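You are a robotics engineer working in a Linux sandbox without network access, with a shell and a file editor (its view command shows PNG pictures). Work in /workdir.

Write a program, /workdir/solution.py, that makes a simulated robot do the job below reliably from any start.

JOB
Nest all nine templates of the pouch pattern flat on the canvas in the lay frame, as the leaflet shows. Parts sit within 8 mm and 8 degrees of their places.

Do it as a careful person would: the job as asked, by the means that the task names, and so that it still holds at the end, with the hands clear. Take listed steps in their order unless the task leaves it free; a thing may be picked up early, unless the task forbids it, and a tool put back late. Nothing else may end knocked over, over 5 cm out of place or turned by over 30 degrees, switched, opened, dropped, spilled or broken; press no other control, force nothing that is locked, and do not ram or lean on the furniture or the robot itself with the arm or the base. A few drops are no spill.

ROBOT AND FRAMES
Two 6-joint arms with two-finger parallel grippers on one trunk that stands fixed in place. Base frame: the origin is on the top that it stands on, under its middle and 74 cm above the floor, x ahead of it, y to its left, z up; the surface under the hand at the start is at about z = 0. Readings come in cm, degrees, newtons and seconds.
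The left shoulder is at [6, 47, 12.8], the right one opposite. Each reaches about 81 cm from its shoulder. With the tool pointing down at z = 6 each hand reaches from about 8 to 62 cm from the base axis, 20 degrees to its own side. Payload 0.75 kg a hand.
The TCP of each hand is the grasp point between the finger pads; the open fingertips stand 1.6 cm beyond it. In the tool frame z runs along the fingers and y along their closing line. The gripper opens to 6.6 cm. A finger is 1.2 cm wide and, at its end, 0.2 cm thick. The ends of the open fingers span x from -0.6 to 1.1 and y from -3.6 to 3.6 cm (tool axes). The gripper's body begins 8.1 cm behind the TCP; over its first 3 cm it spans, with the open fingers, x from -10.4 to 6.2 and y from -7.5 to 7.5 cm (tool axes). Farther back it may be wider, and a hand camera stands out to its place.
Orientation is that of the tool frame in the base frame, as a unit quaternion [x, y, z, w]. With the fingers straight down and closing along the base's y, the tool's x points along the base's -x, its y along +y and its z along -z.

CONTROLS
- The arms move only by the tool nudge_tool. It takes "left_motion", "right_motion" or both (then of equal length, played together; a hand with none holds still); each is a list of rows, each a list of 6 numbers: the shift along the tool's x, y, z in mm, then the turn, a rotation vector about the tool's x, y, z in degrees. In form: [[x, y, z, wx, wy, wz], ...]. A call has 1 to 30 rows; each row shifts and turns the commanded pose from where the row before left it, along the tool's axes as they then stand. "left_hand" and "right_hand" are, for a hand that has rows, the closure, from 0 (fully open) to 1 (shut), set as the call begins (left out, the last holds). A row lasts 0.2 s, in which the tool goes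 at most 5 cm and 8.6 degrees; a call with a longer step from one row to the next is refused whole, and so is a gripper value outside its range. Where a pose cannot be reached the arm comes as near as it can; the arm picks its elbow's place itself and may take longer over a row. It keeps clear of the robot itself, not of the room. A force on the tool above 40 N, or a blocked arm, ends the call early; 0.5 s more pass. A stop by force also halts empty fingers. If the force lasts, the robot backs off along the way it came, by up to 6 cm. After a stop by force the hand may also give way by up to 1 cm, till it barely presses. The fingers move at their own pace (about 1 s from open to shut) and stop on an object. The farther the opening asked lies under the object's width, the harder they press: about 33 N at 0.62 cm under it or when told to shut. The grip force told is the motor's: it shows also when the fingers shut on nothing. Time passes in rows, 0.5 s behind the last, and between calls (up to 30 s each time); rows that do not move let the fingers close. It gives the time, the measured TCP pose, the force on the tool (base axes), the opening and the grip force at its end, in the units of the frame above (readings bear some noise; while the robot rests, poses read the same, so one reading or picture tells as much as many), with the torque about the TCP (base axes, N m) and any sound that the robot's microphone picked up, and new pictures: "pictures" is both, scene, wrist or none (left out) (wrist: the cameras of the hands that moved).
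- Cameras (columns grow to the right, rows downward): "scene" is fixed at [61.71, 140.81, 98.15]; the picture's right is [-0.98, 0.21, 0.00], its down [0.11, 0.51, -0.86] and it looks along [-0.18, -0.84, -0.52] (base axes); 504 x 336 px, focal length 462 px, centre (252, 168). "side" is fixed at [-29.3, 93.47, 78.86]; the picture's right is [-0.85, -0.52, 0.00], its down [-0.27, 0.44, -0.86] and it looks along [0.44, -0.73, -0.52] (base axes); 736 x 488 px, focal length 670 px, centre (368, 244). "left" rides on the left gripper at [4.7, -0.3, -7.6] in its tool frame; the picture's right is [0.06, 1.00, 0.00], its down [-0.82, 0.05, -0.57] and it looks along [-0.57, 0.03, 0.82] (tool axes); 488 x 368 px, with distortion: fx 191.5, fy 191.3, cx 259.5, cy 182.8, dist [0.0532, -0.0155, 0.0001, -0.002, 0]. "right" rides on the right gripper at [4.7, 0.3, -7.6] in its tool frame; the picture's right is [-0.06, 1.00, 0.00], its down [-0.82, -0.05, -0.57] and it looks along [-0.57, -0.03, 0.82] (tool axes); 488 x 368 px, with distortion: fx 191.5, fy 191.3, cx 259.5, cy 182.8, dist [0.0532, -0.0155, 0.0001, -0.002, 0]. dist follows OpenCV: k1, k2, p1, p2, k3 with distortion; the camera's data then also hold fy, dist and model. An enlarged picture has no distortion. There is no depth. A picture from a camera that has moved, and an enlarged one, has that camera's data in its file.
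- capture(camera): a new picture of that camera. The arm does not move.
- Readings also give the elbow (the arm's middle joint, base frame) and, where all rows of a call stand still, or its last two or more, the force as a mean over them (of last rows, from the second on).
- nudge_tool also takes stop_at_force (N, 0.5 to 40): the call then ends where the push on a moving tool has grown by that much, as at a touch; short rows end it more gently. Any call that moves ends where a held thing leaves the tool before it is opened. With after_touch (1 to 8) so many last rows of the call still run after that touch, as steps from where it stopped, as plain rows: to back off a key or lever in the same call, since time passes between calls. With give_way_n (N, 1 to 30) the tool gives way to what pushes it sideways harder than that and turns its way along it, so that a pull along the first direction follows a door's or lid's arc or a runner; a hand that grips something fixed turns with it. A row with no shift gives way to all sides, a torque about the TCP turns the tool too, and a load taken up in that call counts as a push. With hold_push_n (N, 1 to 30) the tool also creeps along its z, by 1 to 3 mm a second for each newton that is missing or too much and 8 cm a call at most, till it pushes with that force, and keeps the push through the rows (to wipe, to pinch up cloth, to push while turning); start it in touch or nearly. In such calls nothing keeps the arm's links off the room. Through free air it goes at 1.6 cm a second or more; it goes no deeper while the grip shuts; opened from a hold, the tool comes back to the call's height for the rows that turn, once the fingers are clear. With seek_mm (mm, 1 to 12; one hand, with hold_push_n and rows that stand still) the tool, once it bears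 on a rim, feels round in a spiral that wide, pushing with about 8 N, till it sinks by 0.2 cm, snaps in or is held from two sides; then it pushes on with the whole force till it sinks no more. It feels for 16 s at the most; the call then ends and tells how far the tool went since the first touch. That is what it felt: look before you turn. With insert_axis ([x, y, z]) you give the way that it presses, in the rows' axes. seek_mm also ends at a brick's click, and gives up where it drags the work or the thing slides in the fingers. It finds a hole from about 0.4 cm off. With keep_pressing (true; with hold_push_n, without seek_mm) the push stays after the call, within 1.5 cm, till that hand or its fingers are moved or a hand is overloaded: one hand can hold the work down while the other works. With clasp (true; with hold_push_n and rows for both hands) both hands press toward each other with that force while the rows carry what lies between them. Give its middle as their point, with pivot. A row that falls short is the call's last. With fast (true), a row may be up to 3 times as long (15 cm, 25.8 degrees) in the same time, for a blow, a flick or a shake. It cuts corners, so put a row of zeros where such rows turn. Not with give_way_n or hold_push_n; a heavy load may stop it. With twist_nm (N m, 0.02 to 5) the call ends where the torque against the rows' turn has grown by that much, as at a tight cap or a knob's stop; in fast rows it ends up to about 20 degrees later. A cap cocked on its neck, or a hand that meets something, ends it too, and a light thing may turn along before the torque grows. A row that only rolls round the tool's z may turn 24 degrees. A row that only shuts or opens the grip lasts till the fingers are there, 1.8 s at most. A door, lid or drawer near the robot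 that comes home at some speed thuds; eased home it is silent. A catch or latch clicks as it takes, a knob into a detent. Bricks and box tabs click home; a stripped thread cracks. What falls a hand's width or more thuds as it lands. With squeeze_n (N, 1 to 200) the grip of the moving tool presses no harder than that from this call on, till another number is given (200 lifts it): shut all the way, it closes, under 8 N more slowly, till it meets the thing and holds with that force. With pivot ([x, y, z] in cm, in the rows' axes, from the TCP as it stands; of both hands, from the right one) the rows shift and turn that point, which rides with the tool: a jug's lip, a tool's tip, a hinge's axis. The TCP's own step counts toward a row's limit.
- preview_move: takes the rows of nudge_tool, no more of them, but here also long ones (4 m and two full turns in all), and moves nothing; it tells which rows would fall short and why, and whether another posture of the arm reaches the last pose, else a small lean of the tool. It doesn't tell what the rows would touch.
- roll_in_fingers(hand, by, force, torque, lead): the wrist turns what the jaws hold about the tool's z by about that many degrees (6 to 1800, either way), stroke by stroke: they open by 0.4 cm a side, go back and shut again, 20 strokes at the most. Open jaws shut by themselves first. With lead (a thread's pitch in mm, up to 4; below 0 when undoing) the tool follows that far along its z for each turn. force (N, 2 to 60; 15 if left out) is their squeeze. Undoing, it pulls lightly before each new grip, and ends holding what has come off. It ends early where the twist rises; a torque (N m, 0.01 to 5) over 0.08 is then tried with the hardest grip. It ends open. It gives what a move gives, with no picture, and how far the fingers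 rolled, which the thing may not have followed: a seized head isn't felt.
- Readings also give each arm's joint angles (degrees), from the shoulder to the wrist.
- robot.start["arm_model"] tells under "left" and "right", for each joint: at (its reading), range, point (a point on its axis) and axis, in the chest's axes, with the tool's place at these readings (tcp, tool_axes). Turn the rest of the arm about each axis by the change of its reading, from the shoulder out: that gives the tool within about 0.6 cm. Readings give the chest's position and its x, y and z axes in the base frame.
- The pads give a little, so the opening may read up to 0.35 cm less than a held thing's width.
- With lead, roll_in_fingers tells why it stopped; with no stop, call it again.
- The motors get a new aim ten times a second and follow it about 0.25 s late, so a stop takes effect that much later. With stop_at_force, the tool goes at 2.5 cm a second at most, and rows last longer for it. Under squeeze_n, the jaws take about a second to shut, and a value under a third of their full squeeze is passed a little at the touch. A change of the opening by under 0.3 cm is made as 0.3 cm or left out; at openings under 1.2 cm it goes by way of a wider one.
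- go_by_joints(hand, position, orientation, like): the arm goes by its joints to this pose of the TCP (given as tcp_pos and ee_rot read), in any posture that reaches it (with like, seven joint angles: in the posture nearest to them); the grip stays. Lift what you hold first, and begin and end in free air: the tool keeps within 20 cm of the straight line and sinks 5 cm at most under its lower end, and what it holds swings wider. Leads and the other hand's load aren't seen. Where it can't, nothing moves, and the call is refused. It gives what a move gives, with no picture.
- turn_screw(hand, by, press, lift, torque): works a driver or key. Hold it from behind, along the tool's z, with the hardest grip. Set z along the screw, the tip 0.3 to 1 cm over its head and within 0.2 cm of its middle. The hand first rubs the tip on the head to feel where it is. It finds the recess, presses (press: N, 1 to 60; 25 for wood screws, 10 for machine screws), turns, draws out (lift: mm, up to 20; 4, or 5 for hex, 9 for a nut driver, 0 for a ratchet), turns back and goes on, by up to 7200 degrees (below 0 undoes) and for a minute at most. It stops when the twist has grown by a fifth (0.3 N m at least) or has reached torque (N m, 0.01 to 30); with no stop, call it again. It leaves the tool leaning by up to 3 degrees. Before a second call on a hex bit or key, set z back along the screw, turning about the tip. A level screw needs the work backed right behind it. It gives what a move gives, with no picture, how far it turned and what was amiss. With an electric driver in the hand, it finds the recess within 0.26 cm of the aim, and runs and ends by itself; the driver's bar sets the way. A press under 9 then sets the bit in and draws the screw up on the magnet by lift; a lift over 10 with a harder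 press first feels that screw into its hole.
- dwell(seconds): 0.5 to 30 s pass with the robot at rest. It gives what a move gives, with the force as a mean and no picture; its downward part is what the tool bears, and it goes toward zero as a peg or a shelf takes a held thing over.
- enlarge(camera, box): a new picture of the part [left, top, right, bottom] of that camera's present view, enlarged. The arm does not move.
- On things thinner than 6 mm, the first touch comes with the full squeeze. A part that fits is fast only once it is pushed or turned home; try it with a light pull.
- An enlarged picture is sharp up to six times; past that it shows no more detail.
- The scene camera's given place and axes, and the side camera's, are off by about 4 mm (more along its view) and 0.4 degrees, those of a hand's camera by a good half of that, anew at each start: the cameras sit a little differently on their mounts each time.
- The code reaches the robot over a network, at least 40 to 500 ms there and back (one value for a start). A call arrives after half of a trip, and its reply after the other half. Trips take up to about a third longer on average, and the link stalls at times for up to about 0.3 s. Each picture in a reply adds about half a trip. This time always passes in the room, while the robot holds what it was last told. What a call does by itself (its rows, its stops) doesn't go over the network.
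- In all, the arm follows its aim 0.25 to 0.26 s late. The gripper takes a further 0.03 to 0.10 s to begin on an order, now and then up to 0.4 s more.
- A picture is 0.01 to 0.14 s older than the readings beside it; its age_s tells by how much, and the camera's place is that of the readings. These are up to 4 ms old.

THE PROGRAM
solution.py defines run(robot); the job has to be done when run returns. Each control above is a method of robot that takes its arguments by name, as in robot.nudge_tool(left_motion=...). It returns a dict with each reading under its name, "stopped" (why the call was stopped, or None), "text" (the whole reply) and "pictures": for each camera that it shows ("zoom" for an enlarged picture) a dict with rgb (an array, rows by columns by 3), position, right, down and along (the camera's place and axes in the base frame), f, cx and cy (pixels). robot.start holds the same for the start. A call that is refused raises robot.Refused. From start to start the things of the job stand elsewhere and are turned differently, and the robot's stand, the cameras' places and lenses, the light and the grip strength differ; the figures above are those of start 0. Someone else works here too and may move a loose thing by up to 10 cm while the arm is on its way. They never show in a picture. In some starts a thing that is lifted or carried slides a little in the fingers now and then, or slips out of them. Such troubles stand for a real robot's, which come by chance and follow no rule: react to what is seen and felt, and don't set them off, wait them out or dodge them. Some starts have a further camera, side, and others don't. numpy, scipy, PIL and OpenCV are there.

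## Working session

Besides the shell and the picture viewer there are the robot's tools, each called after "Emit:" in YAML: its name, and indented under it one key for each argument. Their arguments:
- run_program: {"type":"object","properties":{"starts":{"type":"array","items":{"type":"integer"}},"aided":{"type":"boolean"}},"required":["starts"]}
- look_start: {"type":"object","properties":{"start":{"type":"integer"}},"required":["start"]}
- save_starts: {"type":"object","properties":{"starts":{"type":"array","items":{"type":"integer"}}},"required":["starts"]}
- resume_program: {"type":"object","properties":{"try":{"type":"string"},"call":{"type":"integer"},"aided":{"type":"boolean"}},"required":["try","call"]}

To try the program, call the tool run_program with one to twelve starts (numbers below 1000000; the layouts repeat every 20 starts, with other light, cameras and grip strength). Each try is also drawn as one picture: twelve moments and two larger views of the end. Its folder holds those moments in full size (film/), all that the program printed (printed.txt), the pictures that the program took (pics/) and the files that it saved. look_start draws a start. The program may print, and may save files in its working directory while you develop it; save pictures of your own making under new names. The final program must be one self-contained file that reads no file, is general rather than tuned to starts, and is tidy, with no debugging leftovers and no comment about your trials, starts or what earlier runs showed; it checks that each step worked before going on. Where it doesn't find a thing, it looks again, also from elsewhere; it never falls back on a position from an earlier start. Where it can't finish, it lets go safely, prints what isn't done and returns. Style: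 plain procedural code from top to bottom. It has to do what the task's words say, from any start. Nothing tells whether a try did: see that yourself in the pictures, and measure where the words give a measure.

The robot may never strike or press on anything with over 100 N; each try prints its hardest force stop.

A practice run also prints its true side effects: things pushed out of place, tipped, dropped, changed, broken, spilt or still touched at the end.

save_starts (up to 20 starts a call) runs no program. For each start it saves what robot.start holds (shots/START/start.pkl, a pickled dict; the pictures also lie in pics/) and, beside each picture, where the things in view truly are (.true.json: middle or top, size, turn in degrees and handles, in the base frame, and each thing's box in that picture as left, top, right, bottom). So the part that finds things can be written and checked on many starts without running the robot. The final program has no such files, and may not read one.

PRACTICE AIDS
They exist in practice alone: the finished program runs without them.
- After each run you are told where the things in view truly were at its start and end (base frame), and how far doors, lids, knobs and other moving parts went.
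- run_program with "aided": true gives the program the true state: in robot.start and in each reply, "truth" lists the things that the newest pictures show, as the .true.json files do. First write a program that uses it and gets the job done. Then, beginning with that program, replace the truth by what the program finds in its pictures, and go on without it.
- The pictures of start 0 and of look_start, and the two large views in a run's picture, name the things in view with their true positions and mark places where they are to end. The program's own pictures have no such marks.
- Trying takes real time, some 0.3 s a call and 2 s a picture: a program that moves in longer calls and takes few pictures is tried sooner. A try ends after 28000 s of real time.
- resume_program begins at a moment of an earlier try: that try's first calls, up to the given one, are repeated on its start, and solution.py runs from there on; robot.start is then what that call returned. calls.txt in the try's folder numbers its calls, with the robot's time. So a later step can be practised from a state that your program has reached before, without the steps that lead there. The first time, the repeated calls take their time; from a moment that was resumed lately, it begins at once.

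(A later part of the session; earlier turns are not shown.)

```bash
cd /workdir && ls && wc -l src/*.py && cat src/a_geometry.py src/b_sight.py
```

```text
__pycache__
build.sh
dev.py
devwrap.py
ed.py
exp1.py
exp2.py
exp3.py
exp4.py
lay.py
leafgeo.py
mont.py
pics
probe_lib.py
runs
shots
solution.py
src
src_v0
start0
summ.py
t1.py
t10.py
t11.py
t12.py
t13.py
t14.py
t15.py
t16.py
t17.py
t18.py
t19.py
t2.py
t20.py
t21.py
t22.py
t23.py
t3.py
t4.py
t5.py
t6.py
t7.py
t8.py
t9.py
tmp
vis0.py
  158 src/a_geometry.py
  299 src/b_sight.py
  123 src/c_find.py
  169 src/d_move.py
  154 src/e_plan.py
  267 src/f_job.py
 1170 total
"""Nest the nine templates of the pouch pattern in the lay frame.

Lengths are in cm. Poses are 4 x 4 matrices. A template's origin is on its top
face under the knob; the frame's origin is in its middle, level with the rails.
"""
import cv2
import numpy as np
from numpy.linalg import inv, norm
from scipy.spatial.transform import Rotation

DEG = np.pi / 180

# ---------------------------------------------------------------- the things

# Corners of each outline as x, y, corner radius.
CORNERS = {
    "tab": [(-2.8, -1.8, .15), (1.2, -1.8, .15), (2.8, 0, .15), (1.2, 1.8, .15), (-2.8, 1.8, .15)],
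    "gusset": [(-12, -1.8, .8), (12, -1.8, .8), (12, 1.8, .8), (-12, 1.8, .8)],
    "face": [(-4.3, -4.7, 1.4), (4.3, -4.7, 1.4), (5.9, 4.7, .15), (-5.9, 4.7, .15)],
    "side": [(-2, -4.7, .15), (2.8, -4.7, .15), (1.2, 4.7, .15), (-2, 4.7, .15)],
    "body": [(-6.3, -4.7, .15), (6.3, -4.7, .15), (4.7, 4.7, .15), (-4.7, 4.7, .15)],
    "pocket": [(-3.4, -1.4, .15), (0, -3.2, .15), (3.4, -1.4, .15), (3.4, 3.2, .15), (-3.4, 3.2, .15)],
    "sole": [(-5.9, -3.2, 1.6), (5.9, -3.2, 1.6), (5.9, 3.2, 1.6), (-5.9, 3.2, 1.6)],
    "flap": [(-5.4, -3.2, 1.6), (5.4, -3.2, 3.2), (5.4, 3.2, .15), (-5.4, 3.2, .15)],
}
# The leaflet's lay: x, y and turn in the frame, and the step that adds the part.
LAY = {
    "gusset": (-2.9, 8.1, 0, 2),
    "tab": (12.1, 8.1, 0, 2),
    "side 1": (-12.9, 1.4, 0, 3),
    "face": (-5.6, 1.4, 0, 3),
    "side 2": (12.9, 1.4, 180, 4),
    "body": (5.2, 1.4, 0, 4),
    "pocket": (11.5, -6.7, 0, 5),
    "sole": (2.0, -6.7, 0, 5),
    "flap": (-9.5, -6.7, 0, 5),
}
SAME_BOTH_WAYS = ("gusset", "sole")
THICKNESS = .4
SEAM_INSET = .5
KNOB_RADIUS, KNOB_TOP = .9, 2.3
FRAME_INNER, FRAME_OUTER = np.array([15.1, 10.1]), np.array([16.5, 11.5])
CHAMFER = .1
RAIL_TOP, CANVAS, BOARD = 1.8, 1.2, .7

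# ------------------------------------------------------------------ the robot

SHOULDER = {"left": np.array([6, 47, 12.8]), "right": np.array([6, -47, 12.8])}
UPPER_ARM, FOREARM, WRIST = np.hypot(30, 6), 30.0, 20.0
HANDS = tuple(SHOULDER)
SIDE = {"left": 1, "right": -1}


# ------------------------------------------------------------------- geometry

def screw(step):
    """The pose for a shift and a rotation vector."""
    matrix = np.eye(4)
    matrix[:3, :3] = Rotation.from_rotvec(step[3:]).as_matrix()
    matrix[:3, 3] = step[:3]
    return matrix


def unscrew(matrix):
    return np.r_[matrix[:3, 3], Rotation.from_matrix(matrix[:3, :3]).as_rotvec()]


def shift(x=0., y=0., z=0., yaw=0.):
    return screw([x, y, z, 0, 0, yaw * DEG])


def pointing(x, y, z, heading, pitch):
    """A tool pose with the fingers down, leaning toward the heading by pitch."""
    return shift(x, y, z, heading) @ screw([0, 0, 0, 0, (180 - pitch) * DEG, 0])


def yaw_of(matrix):
    return np.degrees(np.arctan2(-matrix[..., 0, 1], matrix[..., 1, 1]))


def wrap(degrees):
    return (degrees + 180) % 360 - 180


def carry(matrix, points):
    return points @ matrix[:3, :3].T + matrix[:3, 3]


def kind(name):
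    return name.split()[0]


def outline(corners, inset=0.):
    """The polygon of a template, each corner an arc of four pieces."""
    points = []
    for i, (x, y, radius) in enumerate(corners):
        corner = np.array([x, y])
        before = corner - corners[i - 1][:2]
        after = corners[(i + 1) % len(corners)][:2] - corner
        before, after = before / norm(before), after / norm(after)
        turn = np.arccos(before @ after)
        radius = max(radius, inset + .01)
        middle = corner + radius * (np.array([-before[1], before[0]]) - before * np.tan(turn / 2))
        angles = np.arctan2(-before[0], before[1]) + np.linspace(0, turn, 5)
        points += [(*(middle + (radius - inset) * np.array([np.cos(a), np.sin(a)])), 0) for a in angles]
    return np.array(points)


def rectangle(half):
    return np.array([(-1, -1, 0), (1, -1, 0), (1, 1, 0), (-1, 1, 0)]) * (*half, 0)


def outward(polygon):
    sides = np.roll(polygon, -1, axis=0) - polygon
    normals = np.cross(sides, (0, 0, 1))
    return normals / norm(normals, axis=1, keepdims=True)


def beyond(polygon, points):
    """How far points lie outside a convex polygon; below zero inside it."""
    normals = outward(polygon)[:, :2]
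    return (points[..., :2] @ normals.T - (normals * polygon[:, :2]).sum(1)).max(-1)


def gap(moving, fixed, shifts):
    """The gap between two convex polygons, for each shift of the first."""
    axes = np.vstack([outward(fixed), -outward(moving)])[:, :2]
    apart = (moving[:, :2] @ axes.T).min(0) - (fixed[:, :2] @ axes.T).max(0)
    return (apart + shifts @ axes.T).max(1)


OUTLINE = {name: outline(corners) for name, corners in CORNERS.items()}


def turning(axis, angles):
    return Rotation.from_rotvec(np.multiply.outer(angles, np.eye(3)[axis])).as_matrix()


def arm_angles(hand, tool):
    """Joint angles (radians) for tool poses; the elbow's is 0 out of reach."""
    x, y, z = (tool[..., :3, 3] - WRIST * tool[..., :3, 2] - SHOULDER[hand]).T
    bend = (x * x + y * y + z * z - UPPER_ARM ** 2 - FOREARM ** 2) / (2 * UPPER_ARM * FOREARM)
    elbow = np.arccos(np.clip(bend, -1, 1))
    waist = np.arctan2(y, x)
    shoulder = np.arctan2(np.hypot(x, y), z) - np.arctan2(FOREARM * np.sin(elbow), UPPER_ARM + FOREARM * np.cos(elbow))
    rest = turning(1, -shoulder - elbow) @ turning(2, -waist) @ tool[..., :3, :3]
    return np.stack([waist, shoulder, elbow, np.arctan2(rest[..., 1, 2], rest[..., 0, 2]),
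                     np.arccos(np.clip(rest[..., 2, 2], -1, 1)), np.arctan2(rest[..., 2, 1], -rest[..., 2, 0])], -1)


def arm_pose(hand, angles):
    waist, shoulder, elbow, roll, pitch, spin = angles
    upper = turning(2, waist) @ turning(1, shoulder)
    lower = upper @ turning(1, elbow)
    tool = np.eye(4)
    tool[:3, :3] = lower @ turning(2, roll) @ turning(1, pitch) @ turning(2, spin)
    tool[:3, 3] = SHOULDER[hand] + UPPER_ARM * upper[:, 2] + FOREARM * lower[:, 2] + WRIST * tool[:3, 2]
    return tool


# ------------------------------------------------- what is known, and how well

# One filter holds every pose with their joint covariance. A hand's entry is
# the correction of its reading; a held template's entry is relative to its tool.
SLOT = {name: slice(6 * i, 6 * i + 6) for i, name in enumerate((*HANDS, "frame", *LAY))}
pose, holder, last_seen, mount, reading, opening = {}, {}, {}, {}, {}, {}
doubt = np.zeros((6 * len(SLOT), 6 * len(SLOT)))
chance = np.random.default_rng(0)


def spread(across, height, tilt, yaw):
    """A covariance from standard deviations in cm and degrees."""
    return np.diag(np.square([across, across, height, tilt * DEG, tilt * DEG, yaw * DEG]))


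def believe(name, matrix, covariance):
    pose[name] = matrix
    doubt[SLOT[name], :] = doubt[:, SLOT[name]] = 0
    doubt[SLOT[name], SLOT[name]] = covariance


def loosen(name, covariance):
    doubt[SLOT[name], SLOT[name]] += covariance


def turn_round(name):
    """Describe a thing that looks the same both ways by its other way."""
    pose[name] = pose[name] @ shift(yaw=180)
    signs = np.ones(len(doubt))
    signs[SLOT[name]] = -1, -1, 1, -1, -1, 1
    doubt[:] *= np.outer(signs, signs)


def absorb(jacobian, weight, pull, noise):
    """Take in a measurement given as an information matrix and vector."""
    gain = doubt @ jacobian.T @ inv(np.eye(len(pull)) + weight @ (jacobian @ doubt @ jacobian.T + noise))
    change = gain @ pull
    doubt[:] -= gain @ weight @ jacobian @ doubt
    doubt[:] = (doubt + doubt.T) / 2
    for name in pose:
        pose[name] = pose[name] @ screw(change[SLOT[name]])


def tool(hand):
    return reading[hand] @ pose[hand]


def where(name):
    return tool(holder[name]) @ pose[name] if name in holder else pose[name]


def things():
    return [name for name in ("frame", *LAY) if name in pose]


def held(hand):
    return next((name for name in holder if holder[name] == hand), None)


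def forget(name):
    last_seen[name] = where(name)
    del pose[name]
    holder.pop(name, None)


# ------------------------------------------------------------------- pictures

def along(path, spacing, seam=False, first=0):
    """Rows of point, direction, seam flag and the side's number. Edges are dark on their right."""
    rows = []
    for side, (start, end) in enumerate(zip(path, path[1:]), first):
        length = norm(end - start)
        count = int(length / spacing + .2)
        rows += [(*(start + (end - start) * (i + .5) / count), *(end - start) / length, seam, side)
                 for i in range(count)]
    return np.array(rows)


def around(polygon, spacing, seam=False, first=0):
    return along(np.vstack([polygon, polygon[:1]]), spacing, seam, first)


def finger(side, gape):
    """A finger's contour as its camera sees it, from the back over the tip."""
    contour = np.array([(2, 30, -3.6), (1.87, 2.1, -3.6), (.72, .2, 1.62), (.72, 0, 1.62), (-.3, 0, 1.62),
                        (-2.9, .85, -5.1), (-9, 30, -7)])
    return (contour + (0, gape / 2, 0)) * (1, side, 1)


EDGES = {name: np.vstack([around(OUTLINE[name], .35), around(outline(corners, SEAM_INSET), .35, True, 30)])
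         for name, corners in CORNERS.items()}
EDGES["frame"] = np.vstack([around(rectangle(FRAME_OUTER - CHAMFER / 2), .5),
                            around(rectangle(FRAME_INNER + CHAMFER / 2)[::-1], .5, False, 4)])
EDGES["frame"][:, 2] = -CHAMFER / 2


def project(view, points):
    return view["focal"] * points[..., :2] / np.maximum(points[..., 2:], .5) + view["centre"]


def sample(image, pixels):
    grid = np.clip(pixels, -9, 9999).astype(np.float32)
    return cv2.remap(image, grid, None, cv2.INTER_LINEAR, borderValue=(np.nan,) * 3)


def nominal_mount(hand):
    side, matrix = SIDE[hand], np.eye(4)
    axes = [(.06 * side, .9982, 0), (-.8168, .0491 * side, -.5748), (-.5738, .0345 * side, .8183)]
    matrix[:3, :3] = Rotation.from_matrix(np.transpose(axes)).as_matrix()
    matrix[:3, 3] = 4.7, -.3 * side, -7.6
    return matrix


def make_view(hand, picture, blank_fingers=True):
    """An undistorted picture from a hand's camera, ready for measuring."""
    rgb = cv2.GaussianBlur(picture["rgb"].astype(np.float32), (0, 0), .7)
    view = {"hand": hand, "rgb": rgb, "focal": picture["f"], "centre": np.array([picture["cx"], picture["cy"]]) - .5}
    if blank_fingers:
        mask = np.zeros(rgb.shape[:2], np.uint8)
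        for side in (-1, 1):
            contour = project(view, carry(inv(mount[hand]), finger(side, opening[hand])))
            cv2.fillPoly(mask, [np.int32(contour)], 1)
        rgb[cv2.dilate(mask, np.ones((11, 11))) > 0] = np.nan
    view["grey"] = rgb.mean(2)
    return view


def eye(view):
    return tool(view["hand"]) @ mount[view["hand"]]


def seen_from(view, name):
    """A thing's pose in the camera, and how it depends on the filter's entries."""
    hand = view["hand"]
    jacobian = np.zeros((6, len(doubt)))
    jacobian[:, SLOT[name]] = np.eye(6)
    if holder.get(name) != hand:
        back = inv(where(name)) @ tool(hand)
        turn = back[:3, :3]
        jacobian[:, SLOT[hand]] = -np.block([[turn, np.cross(back[:3, 3], turn.T).T], [np.zeros((3, 3)), turn]])
    return inv(eye(view)) @ where(name), jacobian


def hidden(view, name, points):
    """Which of a thing's points, given in the camera, other things cover."""
    covered = np.zeros(len(points), bool)
    for other in things():
        back = inv(seen_from(view, other)[0])
        local, origin = carry(back, points), back[:3, 3]
        for level in (0,) if other == "frame" else (-THICKNESS, 0, .8, 1.5, KNOB_TOP):
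            if other == name and level <= 0:
                continue
            share = (level - local[:, 2]) / (origin[2] - local[:, 2])
            crossing = (local + share[:, None] * (origin - local))[:, :2]
            if other == "frame":
                inside = (abs(crossing) < FRAME_OUTER).all(1) & (abs(crossing) > FRAME_INNER - .03).any(1)
            elif level > 0:
                inside = norm(crossing, axis=1) < KNOB_RADIUS + .2
            else:
                inside = beyond(OUTLINE[kind(other)], crossing) < .2
            covered |= inside & (share < 1) & (share * (origin[2] - local[:, 2]) > .2)
    return covered


def linearise(view, edges, placed):
    """Pixels and normals of edge points, and how a small step moves them."""
    points, directions = carry(placed, edges[:, :3]), edges[:, 3:6] @ placed[:3, :3].T
    pixels = project(view, points)
    tangents = project(view, points + .01 * directions) - pixels
    normals = tangents[:, ::-1] * (-1, 1) / (norm(tangents, axis=1, keepdims=True) + 1e-9)
    slope = np.c_[normals, -(normals * points[:, :2]).sum(1) / points[:, 2]] * view["focal"] / points[:, 2:]
    slope = slope @ placed[:3, :3]
    return pixels, normals, np.c_[slope, np.cross(edges[:, :3], slope)]


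def contrast(view, pixels, normals, seam, reach):
    """Along each normal: the strength of edge or seam peaks, their offsets, and whether it shows."""
    steps = np.arange(-reach - 3, reach + 4)
    grid = pixels[:, None] + steps[:, None] * normals[:, None]
    profile = np.mean([sample(view["grey"], grid + k * normals[:, None, ::-1] * (1, -1)) for k in (-2, 0, 2)], 0)
    left, middle, right = profile[:, :-4], profile[:, 2:-2], profile[:, 4:]
    response = np.where(seam[:, None], (left + right) / 2 - middle, profile[:, 1:-3] - profile[:, 3:-1])
    height = np.where(seam[:, None], 2 * (np.minimum(left, right) - middle), response) / (left + 20)
    before, here, after = response[:, :-2], response[:, 1:-1], response[:, 2:]
    height = np.where((here >= before) & (here > after) & (height[:, 1:-1] > .012), height[:, 1:-1], 0)
    offsets = steps[3:-3] + np.nan_to_num((before - after) / np.minimum(2 * (before - 2 * here + after), -1e-6))
    return height / (height + .04), offsets, np.isfinite((before + after)[:, reach])


def match(view, edges, slack, guess, covariance):
    """Fit edges to a picture, first by trying many steps and then by least squares.

    Gives the step from the guess, its information matrix and vector, and for
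    each edge point 1 if found, 0 if missing and NaN if it does not show.
    """
    seam, rows = edges[:, 6] > 0, np.arange(len(edges))
    step, prior, scale = np.zeros(6), inv(covariance), 1.
    while True:
        pixels, normals, slope = linearise(view, edges, guess @ screw(step))
        unsure = scale * np.sqrt(((slope @ covariance) * slope).sum(1))
        if np.percentile(unsure, 80) < .8:
            break
        reach = int(np.clip(3 * unsure.max(), 4, 90))
        strength = contrast(view, pixels, normals, seam, reach)[0]
        blur = max(.8, np.median(unsure) / 3)
        votes = np.max([np.roll(strength, k, 1) * np.exp(-.5 * (k / blur) ** 2)
                        for k in range(-int(2 * blur), int(2 * blur) + 1)], 0)
        votes[:, [0, -1]] = 0
        trials = scale * chance.standard_normal((3000, 6)) @ np.linalg.cholesky(covariance).T
        trials[0] = 0
        score = votes[rows, np.clip(np.rint(trials @ slope.T).astype(int) + reach, 0, 2 * reach)].sum(1)
        step = step + trials[np.argmax(score - ((trials + step) @ prior * (trials + step)).sum(1) / 2)]
        scale *= .6
    sides = edges[:, 7:] == np.unique(edges[:, 7])
    for reach in (5, 4, 3):
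        pixels, normals, slope = linearise(view, edges, guess @ screw(step))
        strength, offsets, shows = contrast(view, pixels, normals, seam, reach)
        best = np.argmax(strength * np.exp(-.5 * (np.arange(-reach, reach + 1) * 1.5 / reach) ** 2), 1)
        strength, offsets = strength[rows, best], offsets[rows, best]
        aims = offsets + slope @ step
        # Further unknowns: how far bright areas bleed over their edges, and how far each side lies off.
        vague = np.hypot(.12, slack * norm(slope[:, :3], axis=1))
        design = np.c_[slope, .4 * ~seam, sides * vague[:, None]]
        misses = offsets
        for tolerance in (reach / 2, reach / 3, .8):
            weights = 2 * strength / (1 + (misses / (2 * tolerance)) ** 2) ** 2
            weight, pull = design.T @ (design * weights[:, None]), design.T @ (weights * aims)
            others = np.linalg.solve(weight[6:, 6:] + np.eye(len(pull) - 6), np.c_[weight[6:, :6], pull[6:]])
            weight, pull = weight[:6, :6] - weight[:6, 6:] @ others[:, :6], pull[:6] - weight[:6, 6:] @ others[:, 6]
            step = np.linalg.solve(weight + prior, pull)
            misses = aims - design @ np.r_[step, others[:, 6] - others[:, :6] @ step]
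    found = (strength > 0) & (abs(misses) < 1.3) & (abs(aims - slope @ step) < 1.3 + 2 * vague)
    return step, weight, pull, np.where(shows, found, np.nan)


def showing(view, name):
    """The edge points of a thing that should show, and how far (cm) each may lie off across the sight."""
    placed = seen_from(view, name)[0]
    edges = EDGES[kind(name)].copy()
    sight = inv(placed)[:3, 3] - edges[:, :3]
    steepness = sight[:, 2] / norm(sight, axis=1)
    scale = view["focal"] / np.maximum(carry(placed, edges[:, :3])[:, 2], .5)
    slack = np.full(len(edges), CHAMFER / 2 if name == "frame" else .012)
    if name != "frame":
        # Where a template's flank shows too narrow to tell apart, the edge lies between its top and foot.
        flank = THICKNESS * (sight * np.cross(edges[:, 3:6], (0, 0, 1))).sum(1) / norm(sight, axis=1)
        merged = np.clip((5 - flank * scale) / 2, 0, 1) * (flank > 0) * (edges[:, 6] == 0)
        edges[:, 2] -= merged * THICKNESS / 3
        slack += merged * flank / 3
    points = carry(placed, edges[:, :3])
    keep = (points[:, 2] > 3) & (steepness > .35)
    keep &= scale * steepness > np.where(edges[:, 6] > 0, 12, 2 if name == "frame" else 4)
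    keep &= np.isfinite(sample(view["grey"], project(view, points)[None])[0])
    if keep.any():
        keep &= ~hidden(view, name, points)
    return edges[keep], slack[keep]


def fit(view, name, hint=0):
    """The share of a thing's edges found, and the measurement; None if it is out of view.

    The hint is information on the pose that narrows the search and no more.
    """
    edges, slack = showing(view, name)
    if len(edges) < 12:
        return None
    guess, jacobian = seen_from(view, name)
    noise = spread(.012, .02, .08, .04)
    search = inv(inv(jacobian @ doubt @ jacobian.T + noise) + hint)
    _, weight, pull, found = match(view, edges, slack, guess, search)
    if np.isfinite(found).sum() < 12:
        return None
    return np.nanmean(found), (jacobian, weight, pull, noise)


def measure(view, name, least=.6):
    """Update the filter from a thing's edges. True if found, False if missing, None if out of view."""
    result = fit(view, name)
    if result is None:
        return None
    if result[0] >= least:
        absorb(*result[1])
    return result[0] >= least


def fit_mount(view):
    """Set where a hand's camera sits relative to its open fingers; True if they were found."""
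    hand, edges = view["hand"], []
    for side in (-1, 1):
        back, outer, upper, lower, heel = finger(side, opening[hand])[1:6]
        tip = np.array([outer + .4 * (back - outer), outer, upper, lower, lower + .35 * (heel - lower)])
        edges.extend(along(tip[::-side], .1, False, 2 * side))
    step, _, _, found = match(view, np.array(edges), 0, inv(mount[hand]), spread(.3, .4, .02, .02))
    if np.nansum(found) < .8 * len(edges):
        return False
    mount[hand] = inv(screw(step)) @ mount[hand]
    return True
```

```bash
cd /workdir && cat src/c_find.py src/d_move.py
```

```text
# -------------------------------------------------------------- finding things

CELL = .25
PLATE_COLOUR = (211, 186, 149)
KNOB_COLOUR = {"tab": (91, 92, 96), "gusset": (243, 214, 92), "face": (200, 78, 77), "side": (82, 109, 179),
               "body": (222, 224, 222), "pocket": (248, 166, 192), "sole": (133, 104, 90), "flap": (243, 150, 99)}


def logs(colours):
    return np.log(np.add(colours, 10, dtype=np.float32))


def overhead(view, centre, cells):
    """Log colours of a level square round a point, redrawn as seen from above."""
    steps = np.arange(-cells, cells + 1) * CELL
    ground = np.stack(np.broadcast_arrays(steps[:, None], steps, 0), -1) + centre
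    points = carry(inv(eye(view)), ground)
    image = logs(sample(view["rgb"], project(view, points)))
    image[points[..., 2] < .25 * norm(points, axis=-1)] = np.nan
    return ground, image


def mismatch(difference, leniency):
    """The size of a difference of log colours, with a share of its brightness left out."""
    return np.nan_to_num(norm(difference - leniency * difference.mean(-1, keepdims=True), axis=-1), nan=9)


def woody(colours, tolerance):
    """Which log colours could be a template's; bright light clips their red and green."""
    expected = np.minimum(logs(PLATE_COLOUR) - logs(PLATE_COLOUR[2]) + colours[..., 2:], logs(255))
    return (mismatch(colours - expected, 1) < tolerance) & (colours[..., 2] < logs(240))


def lit(colour, plate):
    """The log colour to expect of a knob whose template shows with the given log colour."""
    gain = plate - logs(PLATE_COLOUR)
    return np.minimum(logs(colour) + np.where(plate > logs(235), np.maximum(gain, gain[..., 2:]), gain), logs(255))


def knob_spots(view, name):
    """The likeliest places for a template, by its knob's colour amid plate colour."""
    ground, image = overhead(view, (38, 0, BOARD + THICKNESS + KNOB_TOP), 260)
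    image = cv2.GaussianBlur(image, (5, 5), 1)
    wood = woody(image, .14)
    share = cv2.blur(wood.astype(np.float32), (17, 17))
    surround = cv2.blur(np.where(wood[..., None], image, 0), (17, 17)) / (share[..., None] + 1e-6)
    miss = mismatch(image - lit(KNOB_COLOUR[kind(name)], surround), .6) + np.maximum(.55 - share, 0)
    miss += 2 * np.maximum(.15 - mismatch(image - surround, .6), 0)
    peaks = (miss == cv2.erode(miss, np.ones((15, 15)))) & (miss < .4)
    return ground[peaks][np.argsort(miss[peaks])[:5]] - (0, 0, KNOB_TOP)


def colours_agree(view, name):
    """Whether plate colour and the right knob colour show where a template is thought to be."""
    placed, edges = seen_from(view, name)[0], showing(view, name)[0]
    plate = edges[:, :3] * (1, 1, 0) + .8 * np.cross((0, 0, 1), edges[:, 3:6])
    top = np.array([(x, y, KNOB_TOP) for x in (-.3, 0, .3) for y in (-.3, 0, .3)])
    plate, top = (logs(sample(view["rgb"], project(view, carry(placed, points))[None])[0]) for points in (plate, top))
    wood = woody(plate, .2)
    if wood.mean() < .75:
        return False
    choices = lit([KNOB_COLOUR[kind(name)], PLATE_COLOUR, *KNOB_COLOUR.values()], np.median(plate[wood], 0))
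    misses = mismatch(np.median(top, 0) - choices, .6)
    return misses[0] < min(.4, misses.min() + .06)


def likely_poses(view, name, centre, reach):
    """The level poses within reach of a point where a thing's outline best meets edges."""
    edges = EDGES[kind(name)]
    edges = edges[edges[:, 6] == 0][::2]
    radius, cells = norm(edges[:, :2], axis=1).max(), int(reach / CELL)
    margin = int(radius / CELL) + 2
    ground, image = overhead(view, centre, cells + margin)
    slopes = np.nan_to_num(np.stack(np.gradient(cv2.GaussianBlur(image.mean(2), (3, 3), .7)), -1))
    slopes /= norm(slopes, axis=2, keepdims=True) + .03
    windows = np.lib.stride_tricks.sliding_window_view(slopes, (2 * cells + 1,) * 2, (0, 1))
    scores, poses = [], []
    for yaw in np.arange(0, 180 if name == "frame" else 360, 25 / radius):
        turn = shift(yaw=yaw)
        i, j = np.rint(carry(turn, edges[:, :3]) / CELL).astype(int).T[:2] + margin
        score = np.tensordot(carry(turn, np.cross((0, 0, 1), edges[:, 3:6]))[:, :2], windows[i, j]) / len(edges)
        i, j = np.unravel_index(score.argmax(), score.shape)
        scores.append(score.max())
        poses.append(shift(*ground[i + margin, j + margin], yaw))
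    peaks = np.where(scores >= np.max([np.roll(scores, k) for k in range(-3, 4)], 0), scores, 0)
    return [poses[i] for i in np.argsort(-peaks)[:3] if peaks[i] > .1]


def discover(view, name, rough):
    """Search a picture for a thing and enter it in the filter; with rough, it may lie anyhow."""
    if name == "frame":
        guesses = likely_poses(view, name, (35, 2, RAIL_TOP), 20)
        prior = spread(3, .02, .05, 15)
    else:
        known = [where(other)[:2, 3] for other in things() if other != "frame"]
        spots = [spot for spot in knob_spots(view, name) if all(norm(spot[:2] - at) > 2.5 for at in known)]
        guesses = [guess for spot in spots for guess in likely_poses(view, name, spot, 1.25)]
        prior = spread(3, .7, 6, 15) if rough else spread(3, .05, .1, 15)
    results = []
    for guess in guesses:
        believe(name, guess, prior)
        if in_view(view, name) < .6 or not (name == "frame" or colours_agree(view, name)):
            continue
        sight = inv(seen_from(view, name)[0])[:3, 3]
        across = np.c_[np.eye(2), -sight[:2] / sight[2], np.zeros((2, 3))]
        result = fit(view, name, across.T @ across / .3 ** 2 + np.diag([0, 0, 0, 0, 0, (3 * DEG) ** -2]))
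        if result:
            results.append((*result, guess))
    pose.pop(name, None)
    share, measurement, guess = max(results, key=lambda result: result[0], default=(0, None, None))
    if share > .9:
        believe(name, guess, prior)
        absorb(*measurement)
        if name == "frame" and name in last_seen and abs(wrap(yaw_of(guess) - yaw_of(last_seen[name]))) > 90:
            turn_round(name)
    return name in pose


def in_view(view, name):
    """The share of a thing's outline that should show."""
    return np.sum(showing(view, name)[0][:, 6] == 0) / np.sum(EDGES[kind(name)][:, 6] == 0)


# --------------------------------------------------------------------- moving

class Setback(Exception):
    """A step did not work; the job goes on from what can be seen."""


SAFE_HEIGHT = 9.5
JOINT_LOW, JOINT_HIGH = np.array([[-170, -90, 6, -171, 4, -171], [170, 80, 160, 171, 124, 171]]) * DEG
SMALLEST_STEP = np.array([.04, .05, .06, .12, .12, .2]) * DEG
# Gripper corners and fingertips in the tool frame.
GRIPPER = np.array([(x, y, -8.1) for x in (-10.4, 6.2) for y in (-7.5, 7.5)] + [(0, 0, -20), (0, 0, 1.6)])
command = {}
extra_lead = {hand: np.zeros((2, 6)) for hand in HANDS}


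def note(reply):
    """Keep the readings. The farther a hand went, the less its correction holds."""
    for hand in HANDS:
        matrix = np.eye(4)
        matrix[:3, :3] = Rotation.from_quat(reply[hand + "_ee_rot"]).as_matrix()
        matrix[:3, 3] = reply[hand + "_tcp_pos"]
        step = unscrew(inv(reading.get(hand, matrix)) @ matrix)
        way = norm(step[:3]) + norm(step[3:]) / DEG / 3
        if way > .05:
            length, angle = min(.02 + .012 * way, .6), min(.1 + .05 * way, 2.5)
            loosen(hand, spread(length, length, angle, angle))
        reading[hand], opening[hand] = matrix, reply[hand + "_opening"]


def jump(robot, hand, goal):
    """A move by the joints, after which the commanded pose is known."""
    command[hand] = goal
    note(robot.go_by_joints(hand=hand, position=goal[:3, 3].tolist(),
                            orientation=Rotation.from_matrix(goal[:3, :3]).as_quat().tolist()))


def send(robot, hand, poses, closure=None):
    """Command a hand through poses. If it is stopped, it rises clear."""
    rows = []
    for goal in poses:
        step = unscrew(inv(command[hand]) @ goal)
        count = int(max(norm(step[:3]) / 4.8, norm(step[3:]) / DEG / 8.4)) + 1
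        for i in range(count):
            rows.append([*(screw(-i * step / count)[:3, :3] @ step[:3] * 10 / count), *step[3:] / DEG / count])
        command[hand] = goal
    grip = {} if closure is None else {hand + "_hand": closure}
    for start in range(0, len(rows), 30):
        reply = robot.nudge_tool(**{hand + "_motion": np.array(rows[start:start + 30]).tolist()}, **grip)
        note(reply)
        if reply["stopped"] or "out of reach" in reply["text"]:
            if reading[hand][2, 3] < SAFE_HEIGHT:
                note(robot.nudge_tool(**{hand + "_motion": [[*(10 * reading[hand][2, :3]).tolist(), 0, 0, 0]] * 5}))
            jump(robot, hand, reading[hand])
            raise Setback(f"the {hand} hand was stopped")


def sag(hand, angles):
    """How far each joint comes to rest from its command under gravity."""
    _, shoulder, elbow, roll, pitch, _ = angles
    slope = shoulder + elbow
    out = np.sin(slope) * np.cos(pitch) + np.cos(slope) * np.sin(pitch) * np.cos(roll)
    rolling = -np.sin(slope) * np.sin(pitch) * np.sin(roll)
    pitching = np.sin(slope) * np.cos(pitch) * np.cos(roll) + np.cos(slope) * np.sin(pitch)
    return np.array([0, .95 * np.sin(shoulder) + .65 * np.sin(slope) + .3 * out, .47,
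                     rolling + .17 * SIDE[hand], .4 * pitching, -.2 * SIDE[hand]]) * DEG


def friction(angles):
    """How far each joint trails its command."""
    return np.array([.23, .43 + .5 * abs(np.sin(angles[1])), .38, .15, .12, .3]) * DEG


def follow(robot, hand, goals, closure=None, learn=True):
    """Take the true tool through poses, leading each joint by its sag and friction."""
    aims = np.clip(arm_angles(hand, np.array(goals) @ inv(pose[hand])), JOINT_LOW, JOINT_HIGH)
    mark, sense, rows = arm_angles(hand, reading[hand]), np.zeros(6), []
    for aim in aims:
        moves = abs(aim - mark) > SMALLEST_STEP
        sense, mark = np.where(moves, np.sign(aim - mark), sense), np.where(moves, aim, mark)
        lead = np.choose((sense + 1).astype(int), [extra_lead[hand][0], extra_lead[hand].mean(0), extra_lead[hand][1]])
        rows.append(mark - sag(hand, mark) + sense * friction(mark) + lead)
    rows += [rows[-1], rows[-1], mark - sag(hand, mark) + extra_lead[hand].mean(0)]
    send(robot, hand, [arm_pose(hand, np.clip(row, JOINT_LOW, JOINT_HIGH)) for row in rows], closure)
    if learn:
        short = np.clip(mark - arm_angles(hand, reading[hand]), -.5 * DEG, .5 * DEG)
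        extra_lead[hand] = np.clip(extra_lead[hand] + .35 * short * [sense < 0, sense > 0], -.8 * DEG, .8 * DEG)


def work_fingers(robot, hand, closure):
    """Open or shut the fingers with the arm at ease."""
    angles = arm_angles(hand, reading[hand])
    send(robot, hand, [arm_pose(hand, angles - sag(hand, angles) + extra_lead[hand].mean(0))] * 6, closure)


def line(start, end, pace=1.):
    """Poses along a straight way, about pace cm apart."""
    offset, turn = end[:3, 3] - start[:3, 3], unscrew(inv(start) @ end)[3:]
    count = int(max(norm(offset), norm(turn) / DEG / 2) / pace) + 1
    return [shift(*offset * k / count) @ start @ screw([0, 0, 0, *turn * k / count]) for k in range(1, count + 1)]


def raised(matrix, height):
    return shift(z=max(height - matrix[2, 3], 0)) @ matrix


def strain(hand, tools):
    """A cost for joints near their limits: below 1 with ease, above 100 out of reach."""
    angles = arm_angles(hand, tools) / DEG
    low = ([-100, -30, 48, -130, 35, -135] - angles) / [50, 40, 28, 33, 20, 28]
    high = (angles - [100, 62, 122, 130, 110, 135]) / [50, 15, 22, 33, 11, 28]
    excess = np.maximum(np.maximum(low, high), 0)
    return (3 * excess ** 2 + 100 * excess * (excess > 1)).sum(-1)


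def crowding(tools, points=GRIPPER, known_free=0.):
    """A cost for points of a tool near the post behind the frame or the leaflet leaning beyond it."""
    places = points @ tools[..., :3, :3].swapaxes(-1, -2) + tools[..., None, :3, 3]
    reach = carry(pose["frame"], rectangle(FRAME_OUTER))[:, 0].max() + 2 if "frame" in pose else 0
    ahead = places[..., 0] - .5 * places[..., 2] - max(reach, known_free, 47) + 1.5
    behind = 9 - norm(places[..., :2], axis=-1)
    return np.maximum(np.maximum(ahead, behind).max(-1), 0) ** 2 / 2


def route(hand, start, end, load=np.zeros((0, 3))):
    """The easiest of a few ways across, turning about the vertical as the wrist allows, and its cost."""
    bearings = [np.degrees(np.arctan2(*(matrix[:2, 3] - SHOULDER[hand][:2])[::-1])) for matrix in (start, end)]
    turn = bearings[1] - bearings[0] + wrap(yaw_of(end) - bearings[1]) - wrap(yaw_of(start) - bearings[0])
    lean = unscrew(inv(start) @ shift(yaw=-turn) @ end)[3:]
    offset = end[:3, 3] - start[:3, 3]
    count = int(max(norm(offset) / 2.2, (abs(turn) + norm(lean) / DEG) / 3.5)) + 2
    share = (1 - np.cos(np.pi * np.arange(1, count + 1) / count)) / 2
    options = []
    for timing in (1, .5, 2):
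        for bulge in (0, -5, 5, -10, 10):
            path = np.tile(np.eye(4), (count, 1, 1))
            path[:, :3, :3] = (turning(2, turn * DEG * share ** timing) @ start[:3, :3]
                               @ Rotation.from_rotvec(np.outer(share, lean)).as_matrix())
            path[:, :3, 3] = start[:3, 3] + np.outer(share, offset)
            path[:, 0, 3] += bulge * 4 * share * (1 - share)
            cost = strain(hand, path) + crowding(path, np.vstack([GRIPPER, load]))
            options.append((cost.max() + cost.mean() + abs(bulge) / 50 + (timing != 1) / 10, list(path)))
    return min(options, key=lambda option: option[0])


def load_of(hand):
    """The outline of what a hand holds, in the tool frame."""
    name = held(hand)
    return carry(pose[name], OUTLINE[kind(name)]) if name else np.zeros((0, 3))


def travel(robot, hand, goal, closure=None):
    """Rise clear of the knobs and go across to a pose that is clear of them too."""
    start = raised(tool(hand), SAFE_HEIGHT)
    if start[2, 3] > tool(hand)[2, 3] + 1:
        follow(robot, hand, line(tool(hand), start))
    follow(robot, hand, route(hand, start, goal, load_of(hand))[1], closure)


def parking(hand):
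    return pointing(35, 43 * SIDE[hand], 27, -60 * SIDE[hand], 0)


def make_room(robot, hand):
    """Take the other hand out of this one's way."""
    other = HANDS[1 - HANDS.index(hand)]
    if reading[other][1, 3] * SIDE[other] < 36 or reading[other][2, 3] < 18:
        travel(robot, other, parking(other))
```

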